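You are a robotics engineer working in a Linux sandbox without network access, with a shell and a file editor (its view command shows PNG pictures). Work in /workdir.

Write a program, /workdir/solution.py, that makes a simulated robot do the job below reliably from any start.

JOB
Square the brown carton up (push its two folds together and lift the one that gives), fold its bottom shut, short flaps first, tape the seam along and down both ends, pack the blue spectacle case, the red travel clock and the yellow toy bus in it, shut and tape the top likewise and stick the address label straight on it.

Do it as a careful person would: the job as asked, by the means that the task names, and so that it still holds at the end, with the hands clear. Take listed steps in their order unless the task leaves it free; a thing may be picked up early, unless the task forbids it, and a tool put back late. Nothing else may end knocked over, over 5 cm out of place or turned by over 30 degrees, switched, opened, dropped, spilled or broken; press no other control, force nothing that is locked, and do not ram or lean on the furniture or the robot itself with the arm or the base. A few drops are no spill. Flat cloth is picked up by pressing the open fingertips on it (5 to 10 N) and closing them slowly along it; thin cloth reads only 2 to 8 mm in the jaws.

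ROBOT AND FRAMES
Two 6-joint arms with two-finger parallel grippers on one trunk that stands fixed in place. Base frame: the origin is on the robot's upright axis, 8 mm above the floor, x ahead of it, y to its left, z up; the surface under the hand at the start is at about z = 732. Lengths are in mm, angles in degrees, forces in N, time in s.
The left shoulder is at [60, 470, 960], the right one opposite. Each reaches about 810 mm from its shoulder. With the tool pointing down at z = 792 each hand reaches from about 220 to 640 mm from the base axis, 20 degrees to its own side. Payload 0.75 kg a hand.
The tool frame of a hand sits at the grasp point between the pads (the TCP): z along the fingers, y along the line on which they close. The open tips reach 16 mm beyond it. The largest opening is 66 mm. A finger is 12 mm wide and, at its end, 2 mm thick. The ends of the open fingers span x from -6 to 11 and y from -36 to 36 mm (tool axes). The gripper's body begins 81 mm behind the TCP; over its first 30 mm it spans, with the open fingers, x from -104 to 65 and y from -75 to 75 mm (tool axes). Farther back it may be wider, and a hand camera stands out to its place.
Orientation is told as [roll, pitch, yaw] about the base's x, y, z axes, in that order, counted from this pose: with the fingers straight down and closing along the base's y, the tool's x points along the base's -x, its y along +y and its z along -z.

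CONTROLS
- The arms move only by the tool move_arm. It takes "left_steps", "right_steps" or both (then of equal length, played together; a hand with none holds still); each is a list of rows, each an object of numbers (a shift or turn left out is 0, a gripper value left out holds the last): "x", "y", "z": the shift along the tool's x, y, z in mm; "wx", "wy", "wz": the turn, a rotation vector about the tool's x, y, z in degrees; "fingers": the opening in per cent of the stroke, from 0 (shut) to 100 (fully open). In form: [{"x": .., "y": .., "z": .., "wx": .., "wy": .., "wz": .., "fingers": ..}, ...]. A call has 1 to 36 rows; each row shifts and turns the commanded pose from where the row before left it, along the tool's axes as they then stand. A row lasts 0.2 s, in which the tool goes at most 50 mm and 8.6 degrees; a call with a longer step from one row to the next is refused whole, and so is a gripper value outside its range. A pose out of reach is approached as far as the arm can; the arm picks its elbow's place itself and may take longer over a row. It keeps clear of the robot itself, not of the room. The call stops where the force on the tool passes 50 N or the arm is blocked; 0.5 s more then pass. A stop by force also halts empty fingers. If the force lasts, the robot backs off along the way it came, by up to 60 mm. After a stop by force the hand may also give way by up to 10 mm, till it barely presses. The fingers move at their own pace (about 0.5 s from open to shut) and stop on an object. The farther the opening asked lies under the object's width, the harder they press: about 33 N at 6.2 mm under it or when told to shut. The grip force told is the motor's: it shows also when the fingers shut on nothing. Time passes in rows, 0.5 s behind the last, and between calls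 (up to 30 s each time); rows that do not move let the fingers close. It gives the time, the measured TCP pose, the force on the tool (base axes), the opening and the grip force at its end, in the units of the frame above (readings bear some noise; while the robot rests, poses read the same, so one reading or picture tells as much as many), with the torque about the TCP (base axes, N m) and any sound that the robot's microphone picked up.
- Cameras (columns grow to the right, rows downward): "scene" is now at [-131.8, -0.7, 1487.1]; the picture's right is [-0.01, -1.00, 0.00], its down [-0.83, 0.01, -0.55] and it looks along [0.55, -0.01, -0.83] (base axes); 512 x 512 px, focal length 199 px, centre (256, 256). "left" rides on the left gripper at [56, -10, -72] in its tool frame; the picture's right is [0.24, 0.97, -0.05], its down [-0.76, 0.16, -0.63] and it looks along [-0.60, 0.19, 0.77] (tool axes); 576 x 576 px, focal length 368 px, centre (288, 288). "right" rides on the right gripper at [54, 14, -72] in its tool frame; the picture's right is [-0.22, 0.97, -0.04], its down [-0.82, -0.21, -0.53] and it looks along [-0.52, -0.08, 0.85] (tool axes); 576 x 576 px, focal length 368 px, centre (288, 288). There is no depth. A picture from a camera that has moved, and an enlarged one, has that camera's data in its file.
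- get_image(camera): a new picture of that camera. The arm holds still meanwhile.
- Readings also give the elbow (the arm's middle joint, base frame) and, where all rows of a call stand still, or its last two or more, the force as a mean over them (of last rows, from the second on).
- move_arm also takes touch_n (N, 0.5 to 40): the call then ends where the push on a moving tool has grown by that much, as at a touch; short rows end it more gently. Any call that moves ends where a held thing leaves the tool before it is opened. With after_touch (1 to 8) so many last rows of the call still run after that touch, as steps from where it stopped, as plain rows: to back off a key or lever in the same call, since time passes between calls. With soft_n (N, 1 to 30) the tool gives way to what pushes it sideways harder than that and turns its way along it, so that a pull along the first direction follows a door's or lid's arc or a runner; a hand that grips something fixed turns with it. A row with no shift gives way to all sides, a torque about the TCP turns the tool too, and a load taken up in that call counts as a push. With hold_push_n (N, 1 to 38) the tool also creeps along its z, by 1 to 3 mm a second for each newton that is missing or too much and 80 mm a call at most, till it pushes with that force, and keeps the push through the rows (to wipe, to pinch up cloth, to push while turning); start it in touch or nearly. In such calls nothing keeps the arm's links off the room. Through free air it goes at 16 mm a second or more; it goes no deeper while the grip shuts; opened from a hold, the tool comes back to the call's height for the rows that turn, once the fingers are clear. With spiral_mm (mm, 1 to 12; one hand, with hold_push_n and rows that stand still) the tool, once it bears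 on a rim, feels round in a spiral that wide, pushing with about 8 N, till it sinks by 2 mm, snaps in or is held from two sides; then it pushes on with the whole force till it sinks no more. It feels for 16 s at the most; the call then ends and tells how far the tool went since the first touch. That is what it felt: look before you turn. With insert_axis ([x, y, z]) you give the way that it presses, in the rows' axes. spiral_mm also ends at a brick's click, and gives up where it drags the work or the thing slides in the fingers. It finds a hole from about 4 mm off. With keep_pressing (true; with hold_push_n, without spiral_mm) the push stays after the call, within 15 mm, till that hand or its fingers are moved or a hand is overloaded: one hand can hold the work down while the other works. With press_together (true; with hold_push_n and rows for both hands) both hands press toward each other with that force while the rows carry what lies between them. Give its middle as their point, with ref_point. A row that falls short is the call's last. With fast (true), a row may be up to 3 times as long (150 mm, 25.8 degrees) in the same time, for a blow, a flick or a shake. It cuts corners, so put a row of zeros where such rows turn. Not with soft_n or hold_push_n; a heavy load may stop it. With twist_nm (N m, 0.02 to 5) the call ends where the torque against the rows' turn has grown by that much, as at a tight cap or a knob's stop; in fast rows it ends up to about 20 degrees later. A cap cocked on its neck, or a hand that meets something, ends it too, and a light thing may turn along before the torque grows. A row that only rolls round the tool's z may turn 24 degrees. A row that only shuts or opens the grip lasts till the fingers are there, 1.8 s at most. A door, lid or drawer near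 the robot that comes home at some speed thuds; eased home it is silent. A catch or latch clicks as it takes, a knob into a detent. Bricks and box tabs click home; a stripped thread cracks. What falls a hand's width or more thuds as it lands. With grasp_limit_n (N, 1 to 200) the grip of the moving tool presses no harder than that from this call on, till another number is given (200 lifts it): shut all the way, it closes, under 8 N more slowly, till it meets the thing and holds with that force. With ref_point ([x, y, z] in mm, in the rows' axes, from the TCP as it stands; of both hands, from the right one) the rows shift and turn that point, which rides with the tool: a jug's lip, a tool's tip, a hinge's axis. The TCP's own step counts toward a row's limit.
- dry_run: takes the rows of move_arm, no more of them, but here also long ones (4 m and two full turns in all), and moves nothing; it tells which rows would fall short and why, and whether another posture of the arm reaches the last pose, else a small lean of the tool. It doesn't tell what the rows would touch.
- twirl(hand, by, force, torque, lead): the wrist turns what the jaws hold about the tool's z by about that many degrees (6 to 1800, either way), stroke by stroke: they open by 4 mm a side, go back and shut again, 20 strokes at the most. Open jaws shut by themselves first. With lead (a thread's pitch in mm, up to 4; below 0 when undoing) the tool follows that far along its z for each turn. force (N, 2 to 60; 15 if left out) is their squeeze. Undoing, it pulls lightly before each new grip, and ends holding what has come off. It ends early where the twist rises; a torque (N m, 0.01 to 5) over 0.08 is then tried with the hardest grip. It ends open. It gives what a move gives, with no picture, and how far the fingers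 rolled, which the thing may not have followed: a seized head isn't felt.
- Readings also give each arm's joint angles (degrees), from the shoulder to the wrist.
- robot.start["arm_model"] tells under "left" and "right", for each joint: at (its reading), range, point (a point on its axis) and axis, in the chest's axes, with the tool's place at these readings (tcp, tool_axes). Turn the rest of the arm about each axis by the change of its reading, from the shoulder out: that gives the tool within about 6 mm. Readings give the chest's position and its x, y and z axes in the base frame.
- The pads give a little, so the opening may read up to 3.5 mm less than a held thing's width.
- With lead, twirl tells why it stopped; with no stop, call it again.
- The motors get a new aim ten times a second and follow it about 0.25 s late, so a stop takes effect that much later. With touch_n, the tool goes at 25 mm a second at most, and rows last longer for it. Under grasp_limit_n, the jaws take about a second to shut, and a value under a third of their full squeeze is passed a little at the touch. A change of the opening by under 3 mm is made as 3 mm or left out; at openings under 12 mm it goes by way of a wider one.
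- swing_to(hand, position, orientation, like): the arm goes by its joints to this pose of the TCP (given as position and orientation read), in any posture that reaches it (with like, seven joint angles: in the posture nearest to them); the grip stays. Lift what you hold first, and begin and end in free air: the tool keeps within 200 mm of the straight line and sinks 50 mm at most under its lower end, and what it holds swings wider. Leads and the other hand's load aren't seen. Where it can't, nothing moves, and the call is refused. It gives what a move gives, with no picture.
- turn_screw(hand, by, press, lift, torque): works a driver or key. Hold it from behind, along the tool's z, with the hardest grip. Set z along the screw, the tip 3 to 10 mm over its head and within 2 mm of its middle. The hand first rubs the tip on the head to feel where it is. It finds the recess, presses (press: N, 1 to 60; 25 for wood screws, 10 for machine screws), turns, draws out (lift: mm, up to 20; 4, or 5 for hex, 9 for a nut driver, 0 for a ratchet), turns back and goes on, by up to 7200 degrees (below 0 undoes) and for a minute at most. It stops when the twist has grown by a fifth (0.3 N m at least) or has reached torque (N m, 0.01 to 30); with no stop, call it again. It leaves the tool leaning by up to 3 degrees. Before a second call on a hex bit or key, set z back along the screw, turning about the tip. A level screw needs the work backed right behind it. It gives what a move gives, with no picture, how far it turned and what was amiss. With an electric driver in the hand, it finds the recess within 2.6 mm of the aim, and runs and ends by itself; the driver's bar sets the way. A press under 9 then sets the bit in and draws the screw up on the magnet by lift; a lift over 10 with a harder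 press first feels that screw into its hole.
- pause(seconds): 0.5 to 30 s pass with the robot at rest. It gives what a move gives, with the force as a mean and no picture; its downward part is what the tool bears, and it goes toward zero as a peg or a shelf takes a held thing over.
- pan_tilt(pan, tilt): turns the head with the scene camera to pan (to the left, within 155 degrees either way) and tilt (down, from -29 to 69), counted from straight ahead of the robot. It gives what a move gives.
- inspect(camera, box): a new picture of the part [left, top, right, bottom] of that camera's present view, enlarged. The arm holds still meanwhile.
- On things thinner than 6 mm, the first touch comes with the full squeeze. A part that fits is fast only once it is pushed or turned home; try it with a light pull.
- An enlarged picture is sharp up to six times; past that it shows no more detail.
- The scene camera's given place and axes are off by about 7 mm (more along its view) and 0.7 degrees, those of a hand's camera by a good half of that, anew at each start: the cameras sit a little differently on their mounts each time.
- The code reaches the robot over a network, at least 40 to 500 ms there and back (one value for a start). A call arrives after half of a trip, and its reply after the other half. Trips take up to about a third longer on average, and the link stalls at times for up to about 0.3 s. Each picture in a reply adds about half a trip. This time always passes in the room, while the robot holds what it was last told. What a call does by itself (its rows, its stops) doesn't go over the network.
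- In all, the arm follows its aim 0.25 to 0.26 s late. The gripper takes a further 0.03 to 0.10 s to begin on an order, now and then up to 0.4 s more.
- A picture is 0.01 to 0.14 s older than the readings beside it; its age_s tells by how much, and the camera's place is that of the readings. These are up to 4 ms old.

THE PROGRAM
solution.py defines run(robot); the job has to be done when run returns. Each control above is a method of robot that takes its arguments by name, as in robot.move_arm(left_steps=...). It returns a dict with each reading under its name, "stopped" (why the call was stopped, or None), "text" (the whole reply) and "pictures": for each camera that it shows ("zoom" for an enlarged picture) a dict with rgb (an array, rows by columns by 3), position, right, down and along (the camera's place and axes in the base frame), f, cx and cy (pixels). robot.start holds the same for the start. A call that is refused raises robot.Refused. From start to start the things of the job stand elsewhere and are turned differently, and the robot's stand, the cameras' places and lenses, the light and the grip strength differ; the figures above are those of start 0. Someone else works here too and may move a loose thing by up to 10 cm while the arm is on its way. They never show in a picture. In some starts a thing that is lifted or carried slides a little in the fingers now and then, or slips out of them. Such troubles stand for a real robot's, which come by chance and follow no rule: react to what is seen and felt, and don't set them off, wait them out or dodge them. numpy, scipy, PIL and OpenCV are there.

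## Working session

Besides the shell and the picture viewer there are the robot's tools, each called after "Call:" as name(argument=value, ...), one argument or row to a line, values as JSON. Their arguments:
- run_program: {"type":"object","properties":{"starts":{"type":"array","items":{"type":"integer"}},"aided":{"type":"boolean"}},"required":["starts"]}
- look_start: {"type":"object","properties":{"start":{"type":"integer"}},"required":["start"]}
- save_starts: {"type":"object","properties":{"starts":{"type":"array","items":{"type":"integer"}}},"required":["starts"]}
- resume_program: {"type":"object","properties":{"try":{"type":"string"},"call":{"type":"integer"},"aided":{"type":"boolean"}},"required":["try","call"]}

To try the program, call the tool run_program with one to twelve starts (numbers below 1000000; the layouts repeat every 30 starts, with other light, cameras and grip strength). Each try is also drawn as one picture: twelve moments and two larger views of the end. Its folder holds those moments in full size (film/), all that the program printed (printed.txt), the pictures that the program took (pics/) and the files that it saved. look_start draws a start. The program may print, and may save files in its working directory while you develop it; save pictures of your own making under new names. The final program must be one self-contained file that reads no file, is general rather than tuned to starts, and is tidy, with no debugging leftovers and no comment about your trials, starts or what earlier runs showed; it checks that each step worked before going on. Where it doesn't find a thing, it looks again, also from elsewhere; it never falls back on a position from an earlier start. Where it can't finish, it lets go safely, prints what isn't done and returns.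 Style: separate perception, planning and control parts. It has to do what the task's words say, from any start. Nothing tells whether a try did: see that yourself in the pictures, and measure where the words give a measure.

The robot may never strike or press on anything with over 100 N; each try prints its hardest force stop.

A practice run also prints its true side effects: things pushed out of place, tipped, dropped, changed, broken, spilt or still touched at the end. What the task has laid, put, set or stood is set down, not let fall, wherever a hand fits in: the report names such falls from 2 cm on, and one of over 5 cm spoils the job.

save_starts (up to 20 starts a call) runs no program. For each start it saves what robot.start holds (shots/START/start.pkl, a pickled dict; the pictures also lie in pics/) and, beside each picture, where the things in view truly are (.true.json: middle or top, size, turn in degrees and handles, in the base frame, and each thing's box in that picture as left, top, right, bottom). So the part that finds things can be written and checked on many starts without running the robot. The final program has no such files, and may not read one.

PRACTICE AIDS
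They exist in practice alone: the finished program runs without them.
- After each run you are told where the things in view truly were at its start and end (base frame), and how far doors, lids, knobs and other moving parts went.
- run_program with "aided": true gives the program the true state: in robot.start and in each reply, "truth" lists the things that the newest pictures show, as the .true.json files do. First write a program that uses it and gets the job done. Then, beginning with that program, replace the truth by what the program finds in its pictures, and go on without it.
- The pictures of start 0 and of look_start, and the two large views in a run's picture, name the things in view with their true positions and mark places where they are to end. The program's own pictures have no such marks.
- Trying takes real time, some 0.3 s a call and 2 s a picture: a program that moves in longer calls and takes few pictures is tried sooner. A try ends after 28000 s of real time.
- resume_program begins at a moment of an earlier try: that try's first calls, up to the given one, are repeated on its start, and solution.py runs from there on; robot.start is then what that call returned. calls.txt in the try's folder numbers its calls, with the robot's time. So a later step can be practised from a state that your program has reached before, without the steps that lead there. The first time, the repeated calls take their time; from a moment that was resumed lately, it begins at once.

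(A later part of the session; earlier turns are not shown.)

```bash
cd /workdir
cat dev/ident.py; cat dev/ident2.py; cat dev/e12.py; ls runs/*/log.jsonl | xargs wc -l; python3 -c "
import pickle
s=pickle.load(open('shots/2/start.pkl','rb')); print(s.keys()); print(s['arm_model']['right']); print(s['text'])"
```

```text
import sys; sys.path.insert(0,'/workdir/dev')
from base import *
import glob
def jac(h,q):
    p,R=fk(h,q); J=np.zeros((6,6))
    for i in range(6):
        d=q.copy(); d[i]+=0.01; p2,R2=fk(h,d); J[:3,i]=(p2-p)/1000/np.radians(0.01); J[3:,i]=rotvec(R2@R.T)/0.01
    return J
if __name__=='__main__':
  D=[]
  for f in sys.argv[1:]:
    for l in open(f):
        r=json.loads(l); h=r['h']; q=six(r['joint angles']); qc=ik(h,np.array(r['cp']),np.array(r['cR']),q)
        qm=ik(h,np.array(r['position']),R_from_rpy(r['orientation']),q)
        if qc is None or qm is None: continue
        tau=jac(h,q).T@np.r_[r['force'],r['torque']]
        D.append((h,r['t'],qm,qc-qm,tau))
  np.set_printoptions(precision=2,suppress=True,linewidth=200)
  for d in D[::3]: print(d[0][0],d[1],np.round(d[2]),d[3],d[4])
import sys; sys.path.insert(0,'/workdir/dev')
from ident import *
from scipy.optimize import least_squares
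np.set_printoptions(precision=1,suppress=True,linewidth=200)
rec=json.load(open('runs/030_start15/rec.json'))
for h in SIDE:
    D=[r for r in rec if r['h']==h]; print(h,len(D))
    P=np.array([r['position'] for r in D]); R=np.array([R_from_rpy(r['orientation']) for r in D]); T=np.array([r['t']['centre'] for r in D]); Q=[six(r['joint angles']) for r in D]
    J=np.array([jac(h,q) for q in Q])[:,:3]*1000*np.pi/180
    y=(T-P).ravel()
    for name,A in (('tool',R),('tool+base',np.concatenate([R,np.tile(np.eye(3),(len(D),1,1))],2)),('tool+joints',np.concatenate([R,J[:,:,:5]],2))):
        A=A.reshape(len(y),-1); x=np.linalg.lstsq(A,y,rcond=None)[0]; e=(y-A@x).reshape(-1,3); print(name,np.round(x,2).tolist(),'rms',e.std(0),'max',np.abs(e).max())
    def res(x):
        o=[]
        for r,Rr in zip(D,R):
            M=Rr@from_rotvec(x[:3])@R0; o.append(np.degrees(np.arccos(M[2,2]))-r['t']['tilt']); o.append((np.degrees(np.arctan2(M[1,0],M[0,0]))-r['t']['yaw']+90)%180-90)
        return np.array(o)
    for R0 in (DOWN,):
        s=least_squares(res,[0,24 if h=='left' else 0,0],loss='soft_l1'); print('ori',s.x,s.fun[::2],s.fun[1::2])
L=[json.loads(l) for l in open('runs/030_start15/log.jsonl')]
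for h,Qp in (('right',[470,-200,0]),('left',[330,60,0])):
    rad=unit((Qp-shoulder(h))*[1,1,0]); E=np.column_stack([rad,np.cross(up,rad),up]); last=None
    for r in L:
        if r['h']==h and r['position'][2]<800 and r['gripper_width']<3 and h=='right':
            q=six(r['joint angles']); qc=ik(h,np.array(r['cp']),np.array(r['cR']),q); qm=ik(h,np.array(r['position']),R_from_rpy(r['orientation']),q)
            print(r['t'],(np.array(r['cp'])-r['position'])@E,r['force']@E,np.round(qc-qm,2).tolist(),(jac(h,q).T@np.r_[r['force'],r['torque']]))
def run(robot):
    b=Bot(robot); rng=np.random.default_rng(0)
    b.snap('scene','s0'); z0=b.T['yellow toy bus']['foot_top_z'][0]
    park={'left':[330,420,1050],'right':[330,-520,1050]}
    rec=[]
    for h,n in (('right','blue spectacle case'),('left','yellow toy bus')):
        o='left' if h=='right' else 'right'
        b.swing(o,park[o],DOWN)
        t=b.T[n]; P=np.array(t['centre']); ax=Rz(t['yaw'])[:,0]
        rad=unit((P-shoulder(h))*[1,1,0]); ax*=np.sign(ax@rad)
        R=frame(-up+rad*(0.45 if h=='left' else 0),x=-ax)
        b.swing(h,P+100*up,R); b.go(h,P+55*up,R,66); b.settle(h,P+55*up,R,1); b.by(h,-50*up,step=15); b.grip(h,0); b.by(h,120*up)
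        k=0
        while k<22:
            p=np.array([rng.uniform(280,480),rng.uniform(-230,60)+(100 if h=='left' else -100),z0+rng.uniform(140,260)])
            rad=unit((p-shoulder(h))*[1,1,0]); d=Rz(rng.uniform(-70,70))@rad; l=rng.uniform(0,65)
            R=frame(d*sn(l)-up*cs(l),x=-d)@Rz(rng.uniform(-80,80)); q=ik(h,p,R,b.q(h))
            if q is None or margin(q)<10 or q[4]<0: continue
            try: b.swing(h,p,R,b.q(h))
            except robot.Refused: continue
            b.by(h,[0,0,0.01]); r=b.take(robot.get_image(camera=h)); k+=1
            if n in truth(r): rec.append({'h':h,'t':b.T[n],**{k[len(h)+1:]:v for k,v in b.r.items() if k.startswith(h+'_')}})
        R=frame(-up+unit((P-shoulder(h))*[1,1,0])*(0.45 if h=='left' else 0),x=-ax)
        b.swing(h,P+100*up,R); b.go(h,P+8*up); b.grip(h,66); b.by(h,100*up)
        Q=np.array([470,-200,z0]) if h=='right' else np.array([330,60,z0])
        rad=unit((Q-shoulder(h))*[1,1,0]); R=frame(-up+0.4*rad,x=-rad); tan=np.cross(up,rad)
        b.swing(h,tcp(Q+120*up,R),R); b.go(h,tcp(Q+20*up,R),R,0)
        for d in (-10,-10,-5,-5,-5): b.by(h,d*up,step=5,hold=2)
        for d in [10*tan]*2+[-10*tan]*4+[10*tan]*2+[5*rad]*2+[-5*rad]*4+[5*rad]*2: b.by(h,d,step=5,hold=2)
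        b.by(h,[0,0,0.01],hold=20)
        for d in (5,5,5,10,100): b.by(h,d*up,step=10,hold=2)
    json.dump(rec,open('rec.json','w'))
    40 runs/029_start2/log.jsonl
   228 runs/030_start15/log.jsonl
    16 runs/031_start2/log.jsonl
     2 runs/032_start2/log.jsonl
    28 runs/033_start2/log.jsonl
    30 runs/034_start2/log.jsonl
    24 runs/035_start2/log.jsonl
    20 runs/036_start2/log.jsonl
    16 runs/037_start2/log.jsonl
    30 runs/038_start2/log.jsonl
    38 runs/039_start2/log.jsonl
    30 runs/040_start2/log.jsonl
    36 runs/041_start2/log.jsonl
    18 runs/042_start22/log.jsonl
    18 runs/043_start22/log.jsonl
     8 runs/044_start22/log.jsonl
   582 total
dict_keys(['stopped', 'text', 'clock', 'left_position', 'left_orientation', 'left_force', 'left_torque', 'left_gripper_width', 'left_gripper_force', 'left_joint angles', 'left_elbow', 'right_position', 'right_orientation', 'right_force', 'right_torque', 'right_gripper_width', 'right_gripper_force', 'right_joint angles', 'right_elbow', 'chest position', 'chest axes', 'head pan, tilt', 'pictures', 'arm_model'])
{'at': [52.37, 18.43, 0.0, 71.51, 0.02, 91.37, 52.05], 'range': [[-175.0, 175.0], [-104.0, 70.0], [0.0, 0.0], [2.0, 178.0], [-175.0, 175.0], [-105.0, 126.0], [-175.0, 175.0]], 'point': [[60.0, -470.0, -48.0], [60.0, -470.0, 0.0], [60.0, -470.0, 0.0], [152.4, -350.1, 265.8], [274.5, -191.7, 266.0], [335.5, -112.5, 266.1], [334.0, -114.4, 161.3]], 'axis': [[0.0, 0.0, 1.0], [-0.792, 0.6105, 0.0], [0.0, 0.0, 0.0], [-0.792, 0.6105, 0.0], [0.6105, 0.792, 0.0009], [-0.792, 0.6105, 0.0004], [-0.0144, -0.018, -0.9997]], 'slides': [False, False, False, False, False, False, False], 'tcp': [332.7, -116.1, 66.4], 'tool_axes': [[-0.9999, -0.0048, 0.0137], [-0.005, 0.9998, -0.0179], [-0.0136, -0.018, -0.9997]]}
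clock: 0.0
left_position: [325.4, 137.9, 1028.0]
left_orientation: [1.0, 0.8, -0.2]
left_force: [0.3, 0.3, 0.0]
left_torque: [-0.01, -0.01, -0.01]
left_gripper_width: 66.1
left_gripper_force: 0.0
left_joint angles: [51.4, 13.9, 0.0, 77.9, 0.0, 89.5, 51.1]
left_elbow: [141.1, 368.8, 1237.0]
right_position: [332.8, -116.0, 1026.3]
right_orientation: [-1.0, 0.8, 0.3]
right_force: [-0.4, 0.0, -0.4]
right_torque: [0.0, -0.01, -0.02]
right_gripper_width: 66.1
right_gripper_force: 0.0
right_joint angles: [52.4, 18.4, 0.0, 71.5, 0.0, 91.4, 52.0]
right_elbow: [151.9, -350.0, 1226.1]
chest position: [-0.0, -0.1, 960.1]
chest axes: [[1.0, 0.0, 0.0], [0.0, 1.0, 0.0], [0.0, 0.0, 1.0]]
head pan, tilt: [4.5, 50.4]
```

```bash
cd /workdir; ls; ls dev runs
```

```text
dev
pics
runs
shots
solution.py
start0
tmp
dev:
base.py
e1.py
e10.py
e11.py
e12.py
e13.py
e14.py
e15.py
e16.py
e17.py
e18.py
e19.py
e2.py
e20.py
e21.py
e22.py
e23.py
e24.py
e3.py
e4.py
e5.py
e6.py
e7.py
e8.py
e9.py
fake.py
ident.py
ident2.py
kin0.py
lib0.py
maps.py
mont.py

runs:
003_start10
004_start10
005_start10
006_start10
007_start0
008_start2
009_start2
010_start2
011_start2
012_start2
013_start2
014_start2
015_start10
016_start10
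017_start2
018_start2
019_start2
020_start2
021_start2
022_start2
023_start2
024_start2
025_start2
026_start2
027_start2
028_start2
029_start2
030_start15
031_start2
032_start2
033_start2
034_start2
035_start2
036_start2
037_start2
038_start2
039_start2
040_start2
041_start2
042_start22
043_start22
044_start22
```

```bash
cd /workdir; cat dev/base.py
```

```text
import numpy as np, json, pickle
from PIL import Image
from scipy.spatial.transform import Rotation as Rot

DOWN = np.diag([-1.0, 1.0, -1.0])
def R_from_rpy(rpy): return Rot.from_euler('xyz', rpy, degrees=True).as_matrix() @ DOWN
def rpy_from_R(R): return Rot.from_matrix(R @ DOWN.T).as_euler('xyz', degrees=True)
def unit(v):
    v = np.asarray(v, float); return v / np.linalg.norm(v)
def rot(axis, deg): return Rot.from_rotvec(unit(axis) * np.radians(deg)).as_matrix()
def frame(z, y=None, x=None):
    z = unit(z)
    if y is not None:
        x = unit(np.cross(y, z))
    else:
        x = unit(np.asarray(x, float) - np.dot(x, z) * z)
    return np.column_stack([x, np.cross(z, x), z])
def project(p, P):
    d = np.asarray(P, float) - p['position']
    z = d @ p['along']
    return np.stack([p['cx'] + p['f'] * (d @ p['right']) / z, p['cy'] + p['f'] * (d @ p['down']) / z], -1)
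def truth(r):
    t = r.get('truth') or []
    return {x['name']: x for x in (t['things'] if isinstance(t, dict) else t)}
def sv(r, n):
    for k, p in r['pictures'].items():
        Image.fromarray(p['rgb']).save(f'{n}.png')
        pickle.dump(p, open(f'{n}.pkl', 'wb'))
        return p
def zoom(robot, pic, P, half_mm, name, cam='scene'):
    c = project(pic, P); h = half_mm * pic['f'] / ((np.asarray(P) - pic['position']) @ pic['along'])
    n = pic['rgb'].shape[0]
    box = [int(max(0, c[0]-h)), int(max(0, c[1]-h)), int(min(n, c[0]+h)), int(min(n, c[1]+h))]
    r = robot.inspect(camera=cam, box=box)
    p = sv(r, name); print(name, box, p['rgb'].shape, p['f'], p['cx'], p['cy'], p['along'])
    return r
def back(p,uv,P0,n=(0,0,1)):
    uv=np.asarray(uv,float); n=np.asarray(n,float)
    if np.isscalar(P0): P0=np.array([0,0,P0])
    d=p['along']+(uv[...,:1]-p['cx'])/p['f']*p['right']+(uv[...,1:]-p['cy'])/p['f']*p['down']
    return p['position']+d*(((P0-p['position'])@n)/(d@n))[...,None]
SIDE = {'left': 1.0, 'right': -1.0}
UPPER, FORE, HAND, CRANK = 305.9, 300.0, 199.7, 11.31
LIMITS = np.array([[-175, 175], [-104, 70], [2, 178], [-175, 175], [-105, 126], [-175, 175]], float)
def Rx(a): c, s = np.cos(np.radians(a)), np.sin(np.radians(a)); return np.array([[1, 0, 0], [0, c, -s], [0, s, c]])
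def Ry(a): c, s = np.cos(np.radians(a)), np.sin(np.radians(a)); return np.array([[c, 0, s], [0, 1, 0], [-s, 0, c]])
def Rz(a): c, s = np.cos(np.radians(a)), np.sin(np.radians(a)); return np.array([[c, -s, 0], [s, c, 0], [0, 0, 1]])
def shoulder(h): return np.array([60.0, 470.0 * SIDE[h], 960.0])
def fk(h, q, full=False):
    s = -SIDE[h]
    R1 = Rz(s * q[0])
    el = shoulder(h) + R1 @ Ry(q[1] + CRANK)[:, 2] * UPPER
    R3 = R1 @ Ry(q[1] + q[2])
    wr = el + R3[:, 2] * FORE
    R = R3 @ Rz(s * q[3]) @ Ry(q[4]) @ Rz(s * q[5])
    p = wr + R[:, 2] * HAND
    return (p, R, el, wr) if full else (p, R)
def ik_all(h, p, R):
    s = -SIDE[h]
    w = np.asarray(p) - R[:, 2] * HAND - shoulder(h)
    d = np.linalg.norm(w)
    if d >= UPPER + FORE or d < 60: return []
    a1 = np.degrees(np.arctan2(w[1], w[0]))
    lean = np.degrees(np.arctan2(np.hypot(w[0], w[1]), w[2]))
    up = lean - np.degrees(np.arccos((UPPER**2 + d*d - FORE**2) / (2*UPPER*d)))
    fo = lean + np.degrees(np.arccos((FORE**2 + d*d - UPPER**2) / (2*FORE*d)))
    M = (Rz(a1) @ Ry(fo)).T @ R
    out = []
    for sg in (1, -1):
        b = sg * np.degrees(np.arccos(np.clip(M[2, 2], -1, 1)))
        a = np.degrees(np.arctan2(sg*M[1, 2], sg*M[0, 2]))
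        c = np.degrees(np.arctan2(sg*M[2, 1], -sg*M[2, 0]))
        out.append(np.array([s*a1, up - CRANK, fo - up + CRANK, s*a, b, s*c]))
    return out
def margin(q): return float(np.min(np.minimum(q - LIMITS[:, 0], LIMITS[:, 1] - q)))
def ik(h, p, R, near=None):
    c = [q for q in ik_all(h, p, R) if margin(q) > 0]
    if not c: return None
    return c[0] if near is None else min(c, key=lambda q: np.abs(q - near).sum())
def six(q7): return np.array(q7, float)[[0, 1, 3, 4, 5, 6]]
def seven(q): return [float(v) for v in (q[0], q[1], 0, q[2], q[3], q[4], q[5])]
def rotvec(R): return Rot.from_matrix(R).as_rotvec(degrees=True)
def from_rotvec(v): return Rot.from_rotvec(v, degrees=True).as_matrix()
def f1(v): return np.round(np.asarray(v, float), 1).tolist()

class Bot:
    def __init__(s, robot):
        s.robot = robot; s.r = robot.start; s.T = truth(robot.start)
        s.cmd = {h: s.meas(h) for h in SIDE}
        s.n = 0
    def take(s, r):
        if 'left_position' in r: s.r = r
        s.T.update(truth(r)); return r
    def meas(s, h): return np.array(s.r[h + '_position']), R_from_rpy(s.r[h + '_orientation'])
    def q(s, h): return six(s.r[h + '_joint angles'])
    def force(s, h): return np.array(s.r[h + '_force'])
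    def swing(s, h, p, R, near=None):
        q = ik(h, p, R, near)
        kw = {} if q is None else {'like': seven(q)}
        r = s.take(s.robot.swing_to(hand=h, position=[float(v) for v in p], orientation=[float(v) for v in rpy_from_R(R)], **kw))
        s.cmd[h] = (np.array(p, float), R)
        if r['stopped']: print('SWING STOPPED', r['stopped'])
        return r
    def move(s, left=None, right=None, step=30, turn=7, hold=0, **kw):
        """waypoints: (p, R, fingers) any may be None; both lists same length"""
        W = {h: (w if isinstance(w, list) else [w]) for h, w in (('left', left), ('right', right)) if w is not None}
        rows = {h: [] for h in W}; poses = {h: [] for h in W}
        cur = {h: s.cmd[h] for h in W}
        for i in range(max(len(w) for w in W.values())):
            tg = {}; n = 1
            for h in W:
                w = W[h][min(i, len(W[h]) - 1)]; w = tuple(w) + (None,) * (3 - len(w))
                p = cur[h][0] if w[0] is None else np.array(w[0], float); R = cur[h][1] if w[1] is None else w[1]
                rv = rotvec(cur[h][1].T @ R); tg[h] = (p, rv, w[2])
                n = max(n, int(np.ceil(max(np.linalg.norm(p - cur[h][0]) / step, np.linalg.norm(rv) / turn) - 1e-6)))
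            for h in W:
                p0, R0 = cur[h]; p, rv, g = tg[h]
                for k in range(1, n + 1):
                    pk, Rk = p0 + (p - p0) * k / n, R0 @ from_rotvec(rv * k / n)
                    d = cur[h][1].T @ (pk - cur[h][0]); row = dict(zip(('x', 'y', 'z', 'wx', 'wy', 'wz'), map(float, [*d, *(rv / n)])))
                    if g is not None: row['fingers'] = float(np.clip(g / 0.66, 0, 100))
                    rows[h].append(row); cur[h] = (pk, Rk); poses[h].append(cur[h])
        for h in W:
            rows[h] += [{'x': 0.0}] * hold; poses[h] += [cur[h]] * hold
        N = len(next(iter(rows.values())))
        for a in range(0, N, 36):
            before = {h: (s.cmd[h][0] - s.meas(h)[0], s.cmd[h][1] @ s.meas(h)[1].T) for h in W}
            r = s.take(s.robot.move_arm(**{h + '_steps': rows[h][a:a + 36] for h in W}, **kw))
            extra = [l for l in r['text'].split('\n') if not any(l.startswith(x) for x in ('clock', 'left_', 'right_', 'chest', 'head', 'left joints', 'right joints', 'stops so far', 'stopped in'))]
            if extra or r['stopped']: print('   >>', (r['stopped'] or '')[:60], extra)
            if r['stopped']:
                if 'measured one' in r['stopped']:
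                    for h in SIDE: s.cmd[h] = s.meas(h)
                else:
                    import re
                    k = a + int(re.search(r'row (\d+)', r['stopped']).group(1)) - 1
                    for h in W:
                        A = s.cmd[h] if k == a else poses[h][k - 1]; B = poses[h][k]; d = B[0] - A[0]
                        t = (s.meas(h)[0] - A[0]) @ d / max(d @ d, 1e-9)
                        s.cmd[h] = (A[0] + t * d, B[1])
                return r
            for h in W: s.cmd[h] = poses[h][min(a + 35, N - 1)]
        with open('log.jsonl','a') as f:
            for h in SIDE: f.write(json.dumps({'h':h,'t':s.r['clock'],'cp':s.cmd[h][0].tolist(),'cR':s.cmd[h][1].tolist(),**{k[len(h)+1:]:v for k,v in s.r.items() if k.startswith(h+'_')}})+'\n')
        return r
    def go(s, h, p=None, R=None, g=None, **kw): return s.move(**{h: (p, R, g)}, **kw)
    def by(s, h, d, **kw): return s.go(h, s.cmd[h][0] + np.array(d, float), **kw)
    def grip(s, h, g, **kw): return s.go(h, g=g, hold=1, **kw)
    def settle(s, h, p, R, n=2):
        for _ in range(n):
            mp, mR = s.meas(h)
            s.go(h, s.cmd[h][0] + np.asarray(p) - mp, R @ mR.T @ s.cmd[h][1])
    def press(s, h, F, d=(0,0,-1), most=60, k=1.5):
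        d = unit(d); gone = 0
        while gone < most:
            f = -s.force(h) @ d
            if f > F - 1: break
            st = float(np.clip((F - f) / k, 2, 10)); gone += st
            s.by(h, d * st, hold=2)
        print('press', h, gone, f1(s.force(h)), f1(s.meas(h)[0]))
    def st(s, h, tag=''):
        mp, mR = s.meas(h)
        print(f"{tag:10s} t={s.r['clock']} {h[0]} p={f1(mp)} lag={f1(mp - s.cmd[h][0])} rlag={f1(rotvec(mR @ s.cmd[h][1].T))} F={s.r[h+'_force']} w={s.r[h+'_gripper_width']}/{s.r[h+'_gripper_force']} q={np.round(s.q(h)).astype(int).tolist()}")
    def snap(s, cam, name):
        r = s.take(s.robot.get_image(camera=cam)); p = sv(r, name)
        if cam == 'scene': s.scene = p
        else: pickle.dump({**p, 'r': {k: v for k, v in s.r.items() if k not in ('pictures',)}}, open(f'{name}.pkl', 'wb'))
        return p
    def zoom(s, P, half, name):
        pic = s.scene
        c = project(pic, P); hh = half * pic['f'] / ((np.asarray(P) - pic['position']) @ pic['along'])
        box = [int(max(0, c[0]-hh)), int(max(0, c[1]-hh)), int(min(512, c[0]+hh)), int(min(512, c[1]+hh))]
        return sv(s.take(s.robot.inspect(camera='scene', box=box)), name)
up=np.array([0,0,1.])
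def cs(a): return np.cos(np.radians(a))
def sn(a): return np.sin(np.radians(a))
def tcp(tip,R): return tip-16*R[:,2]
def short(n): return ''.join(w[0] for w in n.split()[2:])
def cart(b):
    c=b.T['brown carton']
    return f"{ {short(n):t['now'] for n,t in b.T.items() if 'now' in t and abs(t['now'])>0.5 and short(n) not in ('lw','rw')} } {c['centre']} {c['yaw']} {c['tilt']}"
```

```bash
cd /workdir; cat dev/e1.py; echo -----; cat dev/e5.py; echo -----; cat dev/e13.py
```

```text
up=np.array([0,0,1.])
def cs(a): return np.cos(np.radians(a))
def sn(a): return np.sin(np.radians(a))
def tcp(tip,R): return tip-16*R[:,2]
def run(robot):
    b=Bot(robot)
    b.snap('scene','s0')
    T=b.T; c=T['brown carton']; z0=c['foot_top_z'][0]
    ex=Rz(c['yaw'])[:,0]; ey=Rz(c['yaw'])[:,1]
    O=np.array([*c['centre'][:2],z0])-105*ex   # left fold
    def state(tag):
        b.snap('left',tag+'r'); b.zoom(O+150*ex+[0,0,50],250,tag)
        print(tag,{n[13:]:t['now'] for n,t in b.T.items() if 'now' in t and 'wall' in n},b.T['brown carton']['centre'],b.T['brown carton']['yaw'],b.T['brown carton']['tilt'],'D',f1(np.linalg.norm(b.meas('left')[0]-b.meas('right')[0])),*[(f1(b.meas(h)[0]-b.cmd[h][0]),f1(b.force(h))) for h in SIDE])
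    RL=frame(-up*cs(40)+ex*sn(40),x=-ex)
    RR=frame(-up*cs(22)-ex*sn(22),x=ex)
    L=O-15*ex; Rr=O+368*ex
    b.swing('right',tcp(Rr+120*up,RR),RR); b.swing('left',tcp(L+120*up,RL),RL); 
    b.move(left=(tcp(L+25*up,RL),RL,50),right=(tcp(Rr+25*up,RR),RR,50))
    b.settle('left',tcp(L+25*up,RL),RL,1); b.settle('right',tcp(Rr+25*up,RR),RR,1)
    b.by('left',[0,0,-40],touch_n=4); b.by('right',[0,0,-40],touch_n=4)
    state('a1')
    b.move(left=(b.cmd['left'][0]+18*ex,),right=(b.cmd['right'][0]-28*ex,),step=4)
    C=b.cmd['right'][0]+16*RR[:,2]-345*ex   # commanded pivot
    def at(phi,D,lean):
        R=frame(-up*cs(lean)-ex*sn(lean),x=ex)
        return (tcp(C+D*(ex*cs(phi)+up*sn(phi)),R),R)
    b.move(right=[at(a,345-a/9,22-a*0.4) for a in range(3,46,3)],step=20)
    state('a2')
    D=340
    for k in range(9):
        D-=7
        r=b.move(right=at(45,D,4),step=4,hold=2); state(f'b{k}')
        if b.T['brown carton left wall']['now']>10 or r['stopped']: break
    def par(th,lean):
        v=np.array([210+140*cs(th),140*sn(th)]); return at(np.degrees(np.arctan2(v[1],v[0]))+1,np.linalg.norm(v),lean)
    if not r['stopped']:
        for k,A in enumerate([[(70,10)],[(90,22)],[(105,22)],[(90,22),(70,22),(50,22)]]):
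            b.move(right=[par(*a) for a in A],step=10,hold=2); state(f'c{k}')
-----
def run(robot):
    b=Bot(robot)
    b.snap('scene','s0'); b.snap('left','l0')
    c=b.T['brown carton']; z0=731; ex=Rz(c['yaw'])[:,0]; ey=Rz(c['yaw'])[:,1]
    C=np.array([*c['centre'][:2],z0+73.5])
    def state(tag,z=True):
        b.snap('left',tag+'l'); b.snap('right',tag+'r')
        if z: b.zoom([400,-160,z0+150],200,tag)
        print(tag,b.r['clock'],cart(b),f1(b.force('left')),f1(b.force('right')))
    RL=frame([0.45,-0.89,-1],x=[0,0,-1]); b.swing('left',[330,150,1080],RL)
    hinge=C+71.7*up-50*ey
    a=25; d=ey*cs(a)-up*sn(a)
    R=frame(d,x=ex)
    tip=hinge-d*25
    b.swing('right',tcp(tip-70*d+60*up,R),R); b.go('right',tcp(tip-60*d-25*up,R),R,60); b.settle('right',tcp(tip-60*d-25*up,R),R)
    b.go('right',tcp(tip-8*up,R)+b.cmd['right'][0]-b.meas('right')[0],step=15)
    b.go('right',b.cmd['right'][0]+8*up,g=0,hold=3)
    b.by('right',90*up)
    yaw=-55; E=Rz(yaw); W=np.array([405,-150,z0]); R2=frame(-up,x=E[:,0])
    t2=W+71.7*E[:,1]+196*up
    b.go('right',tcp(t2+40*up,R2),R2); b.settle('right',tcp(t2+20*up,R2),R2)
    b.by('right',-42*up,step=10,hold=1)
    b.grip('right',50); b.by('right',80*up); state('a5')
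    C=(np.array(b.T['brown carton']['centre'])+b.T['brown carton back wall']['centre'])/2; C[2]=z0+168
    ex,ey=Rz(b.T['brown carton']['yaw'])[:,:2].T
    RL=frame(-up+0.6*ex+0.1*ey,x=-ey); RR=frame(-up-0.2*ex+0.2*ey,x=-ey)
    def at(s,th,r,off=0):
        R=RL if s<0 else RR
        return (tcp(C+s*ex*(105-r*sn(th)+(6+off)*cs(th))+up*(r*cs(th)+(4+off)*sn(th)),R),R,0)
    A=at(-1,0,55,25); B=at(1,0,55,25)
    b.swing('right',B[0]+50*up,RR); b.swing('left',A[0]+50*up,RL); b.move(left=A,right=B)
    b.settle('left',*A[:2]); b.settle('right',*B[:2]); state('b0')
    o={h:b.cmd[h][0]-b.meas(h)[0] for h in SIDE}
    def arc(L):
        b.move(left=[(at(-1,*a)[0]+o['left'],) for a in L],right=[(at(1,*a)[0]+o['right'],) for a in L],step=8,hold=2)
    arc([(0,55),(20,55)]); state('b1')
    arc([(35,55),(50,55)]); state('b2')
    arc([(65,55),(80,55),(95,55)]); state('b3')
    arc([(80,55),(65,55),(40,55,10),(20,55,10)]); state('b4')
    robot.pause(seconds=10); state('b5',0)
-----
def run(robot):
    b=Bot(robot); z0=731
    b.snap('scene','s0'); b.snap('left','l0'); b.snap('right','r0')
    def state(tag,z=True):
        b.snap('left',tag+'l'); b.snap('right',tag+'r')
        if z: b.zoom([400,-160,z0+170],200,tag)
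        print(tag,[b.T[f'brown carton {n} bottom flap']['now'] for n in ('left','right','back','front')],b.T['brown carton back wall']['now'],np.round((b.T['brown carton']['centre']-C)@E+[0,72,47]),*[b.T['brown carton'][k] for k in ('yaw','tilt')],*[np.round(b.force(h)@E) for h in SIDE],*[(b.r[h+'_gripper_width'],b.r[h+'_gripper_force']) for h in SIDE])
    C=(np.array(b.T['brown carton']['centre'])+b.T['brown carton back wall']['centre'])/2; C[2]=z0+168
    E=Rz(b.T['brown carton']['yaw']); ex,ey=E[:,:2].T
    RR={'left':frame(-up+0.3*ex,x=-ey),'right':frame(-up,x=-ey)}
    def at(h,depth,w,gap=4):
        R=RR[h]; s=-SIDE[h]; yy=R[:,1]*np.sign(R[:,1]@ex)*-s
        inner=C+s*ex*(108.5+gap-w*abs(yy@ex))-up*depth+10*ey
        return (inner-yy*w/2-16*R[:,2],R,w)
    b.move(**{h:(b.cmd[h][0]+up*30,) for h in SIDE})
    b.move(**{h:at(h,-55,66,8) for h in SIDE})
    def path(L,**k):
        o={h:((b.cmd[h][0]-b.meas(h)[0])*[1,1,0]+oz[h]*up,b.cmd[h][1]@b.meas(h)[1].T) for h in SIDE}
        b.move(**{h:[(at(h,*a)[0]+o[h][0],o[h][1]@at(h,*a)[1],at(h,*a)[2]) for a in L] for h in SIDE},step=6,turn=5,hold=2,**k)
    oz={h:(b.cmd[h][0]-b.meas(h)[0])[2] for h in SIDE}
    path([(-42,66,8)])
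    oz={h:(b.cmd[h][0]-b.meas(h)[0])[2] for h in SIDE}
    state('a0',0)
    path([(27,66,8)]); state('a1')
    path([(27,58,6),(27,50,4),(27,40,2),(27,30,0)]); state('a2',0)
    path([(27,20,0)]); state('a3',0)
    path([(27,13,0)]); state('a4',0)
    path([(27,0,-4)]); state('a5')
    path([(27,30,5),(27,60,8),(-45,60,8)]); state('a6')
```

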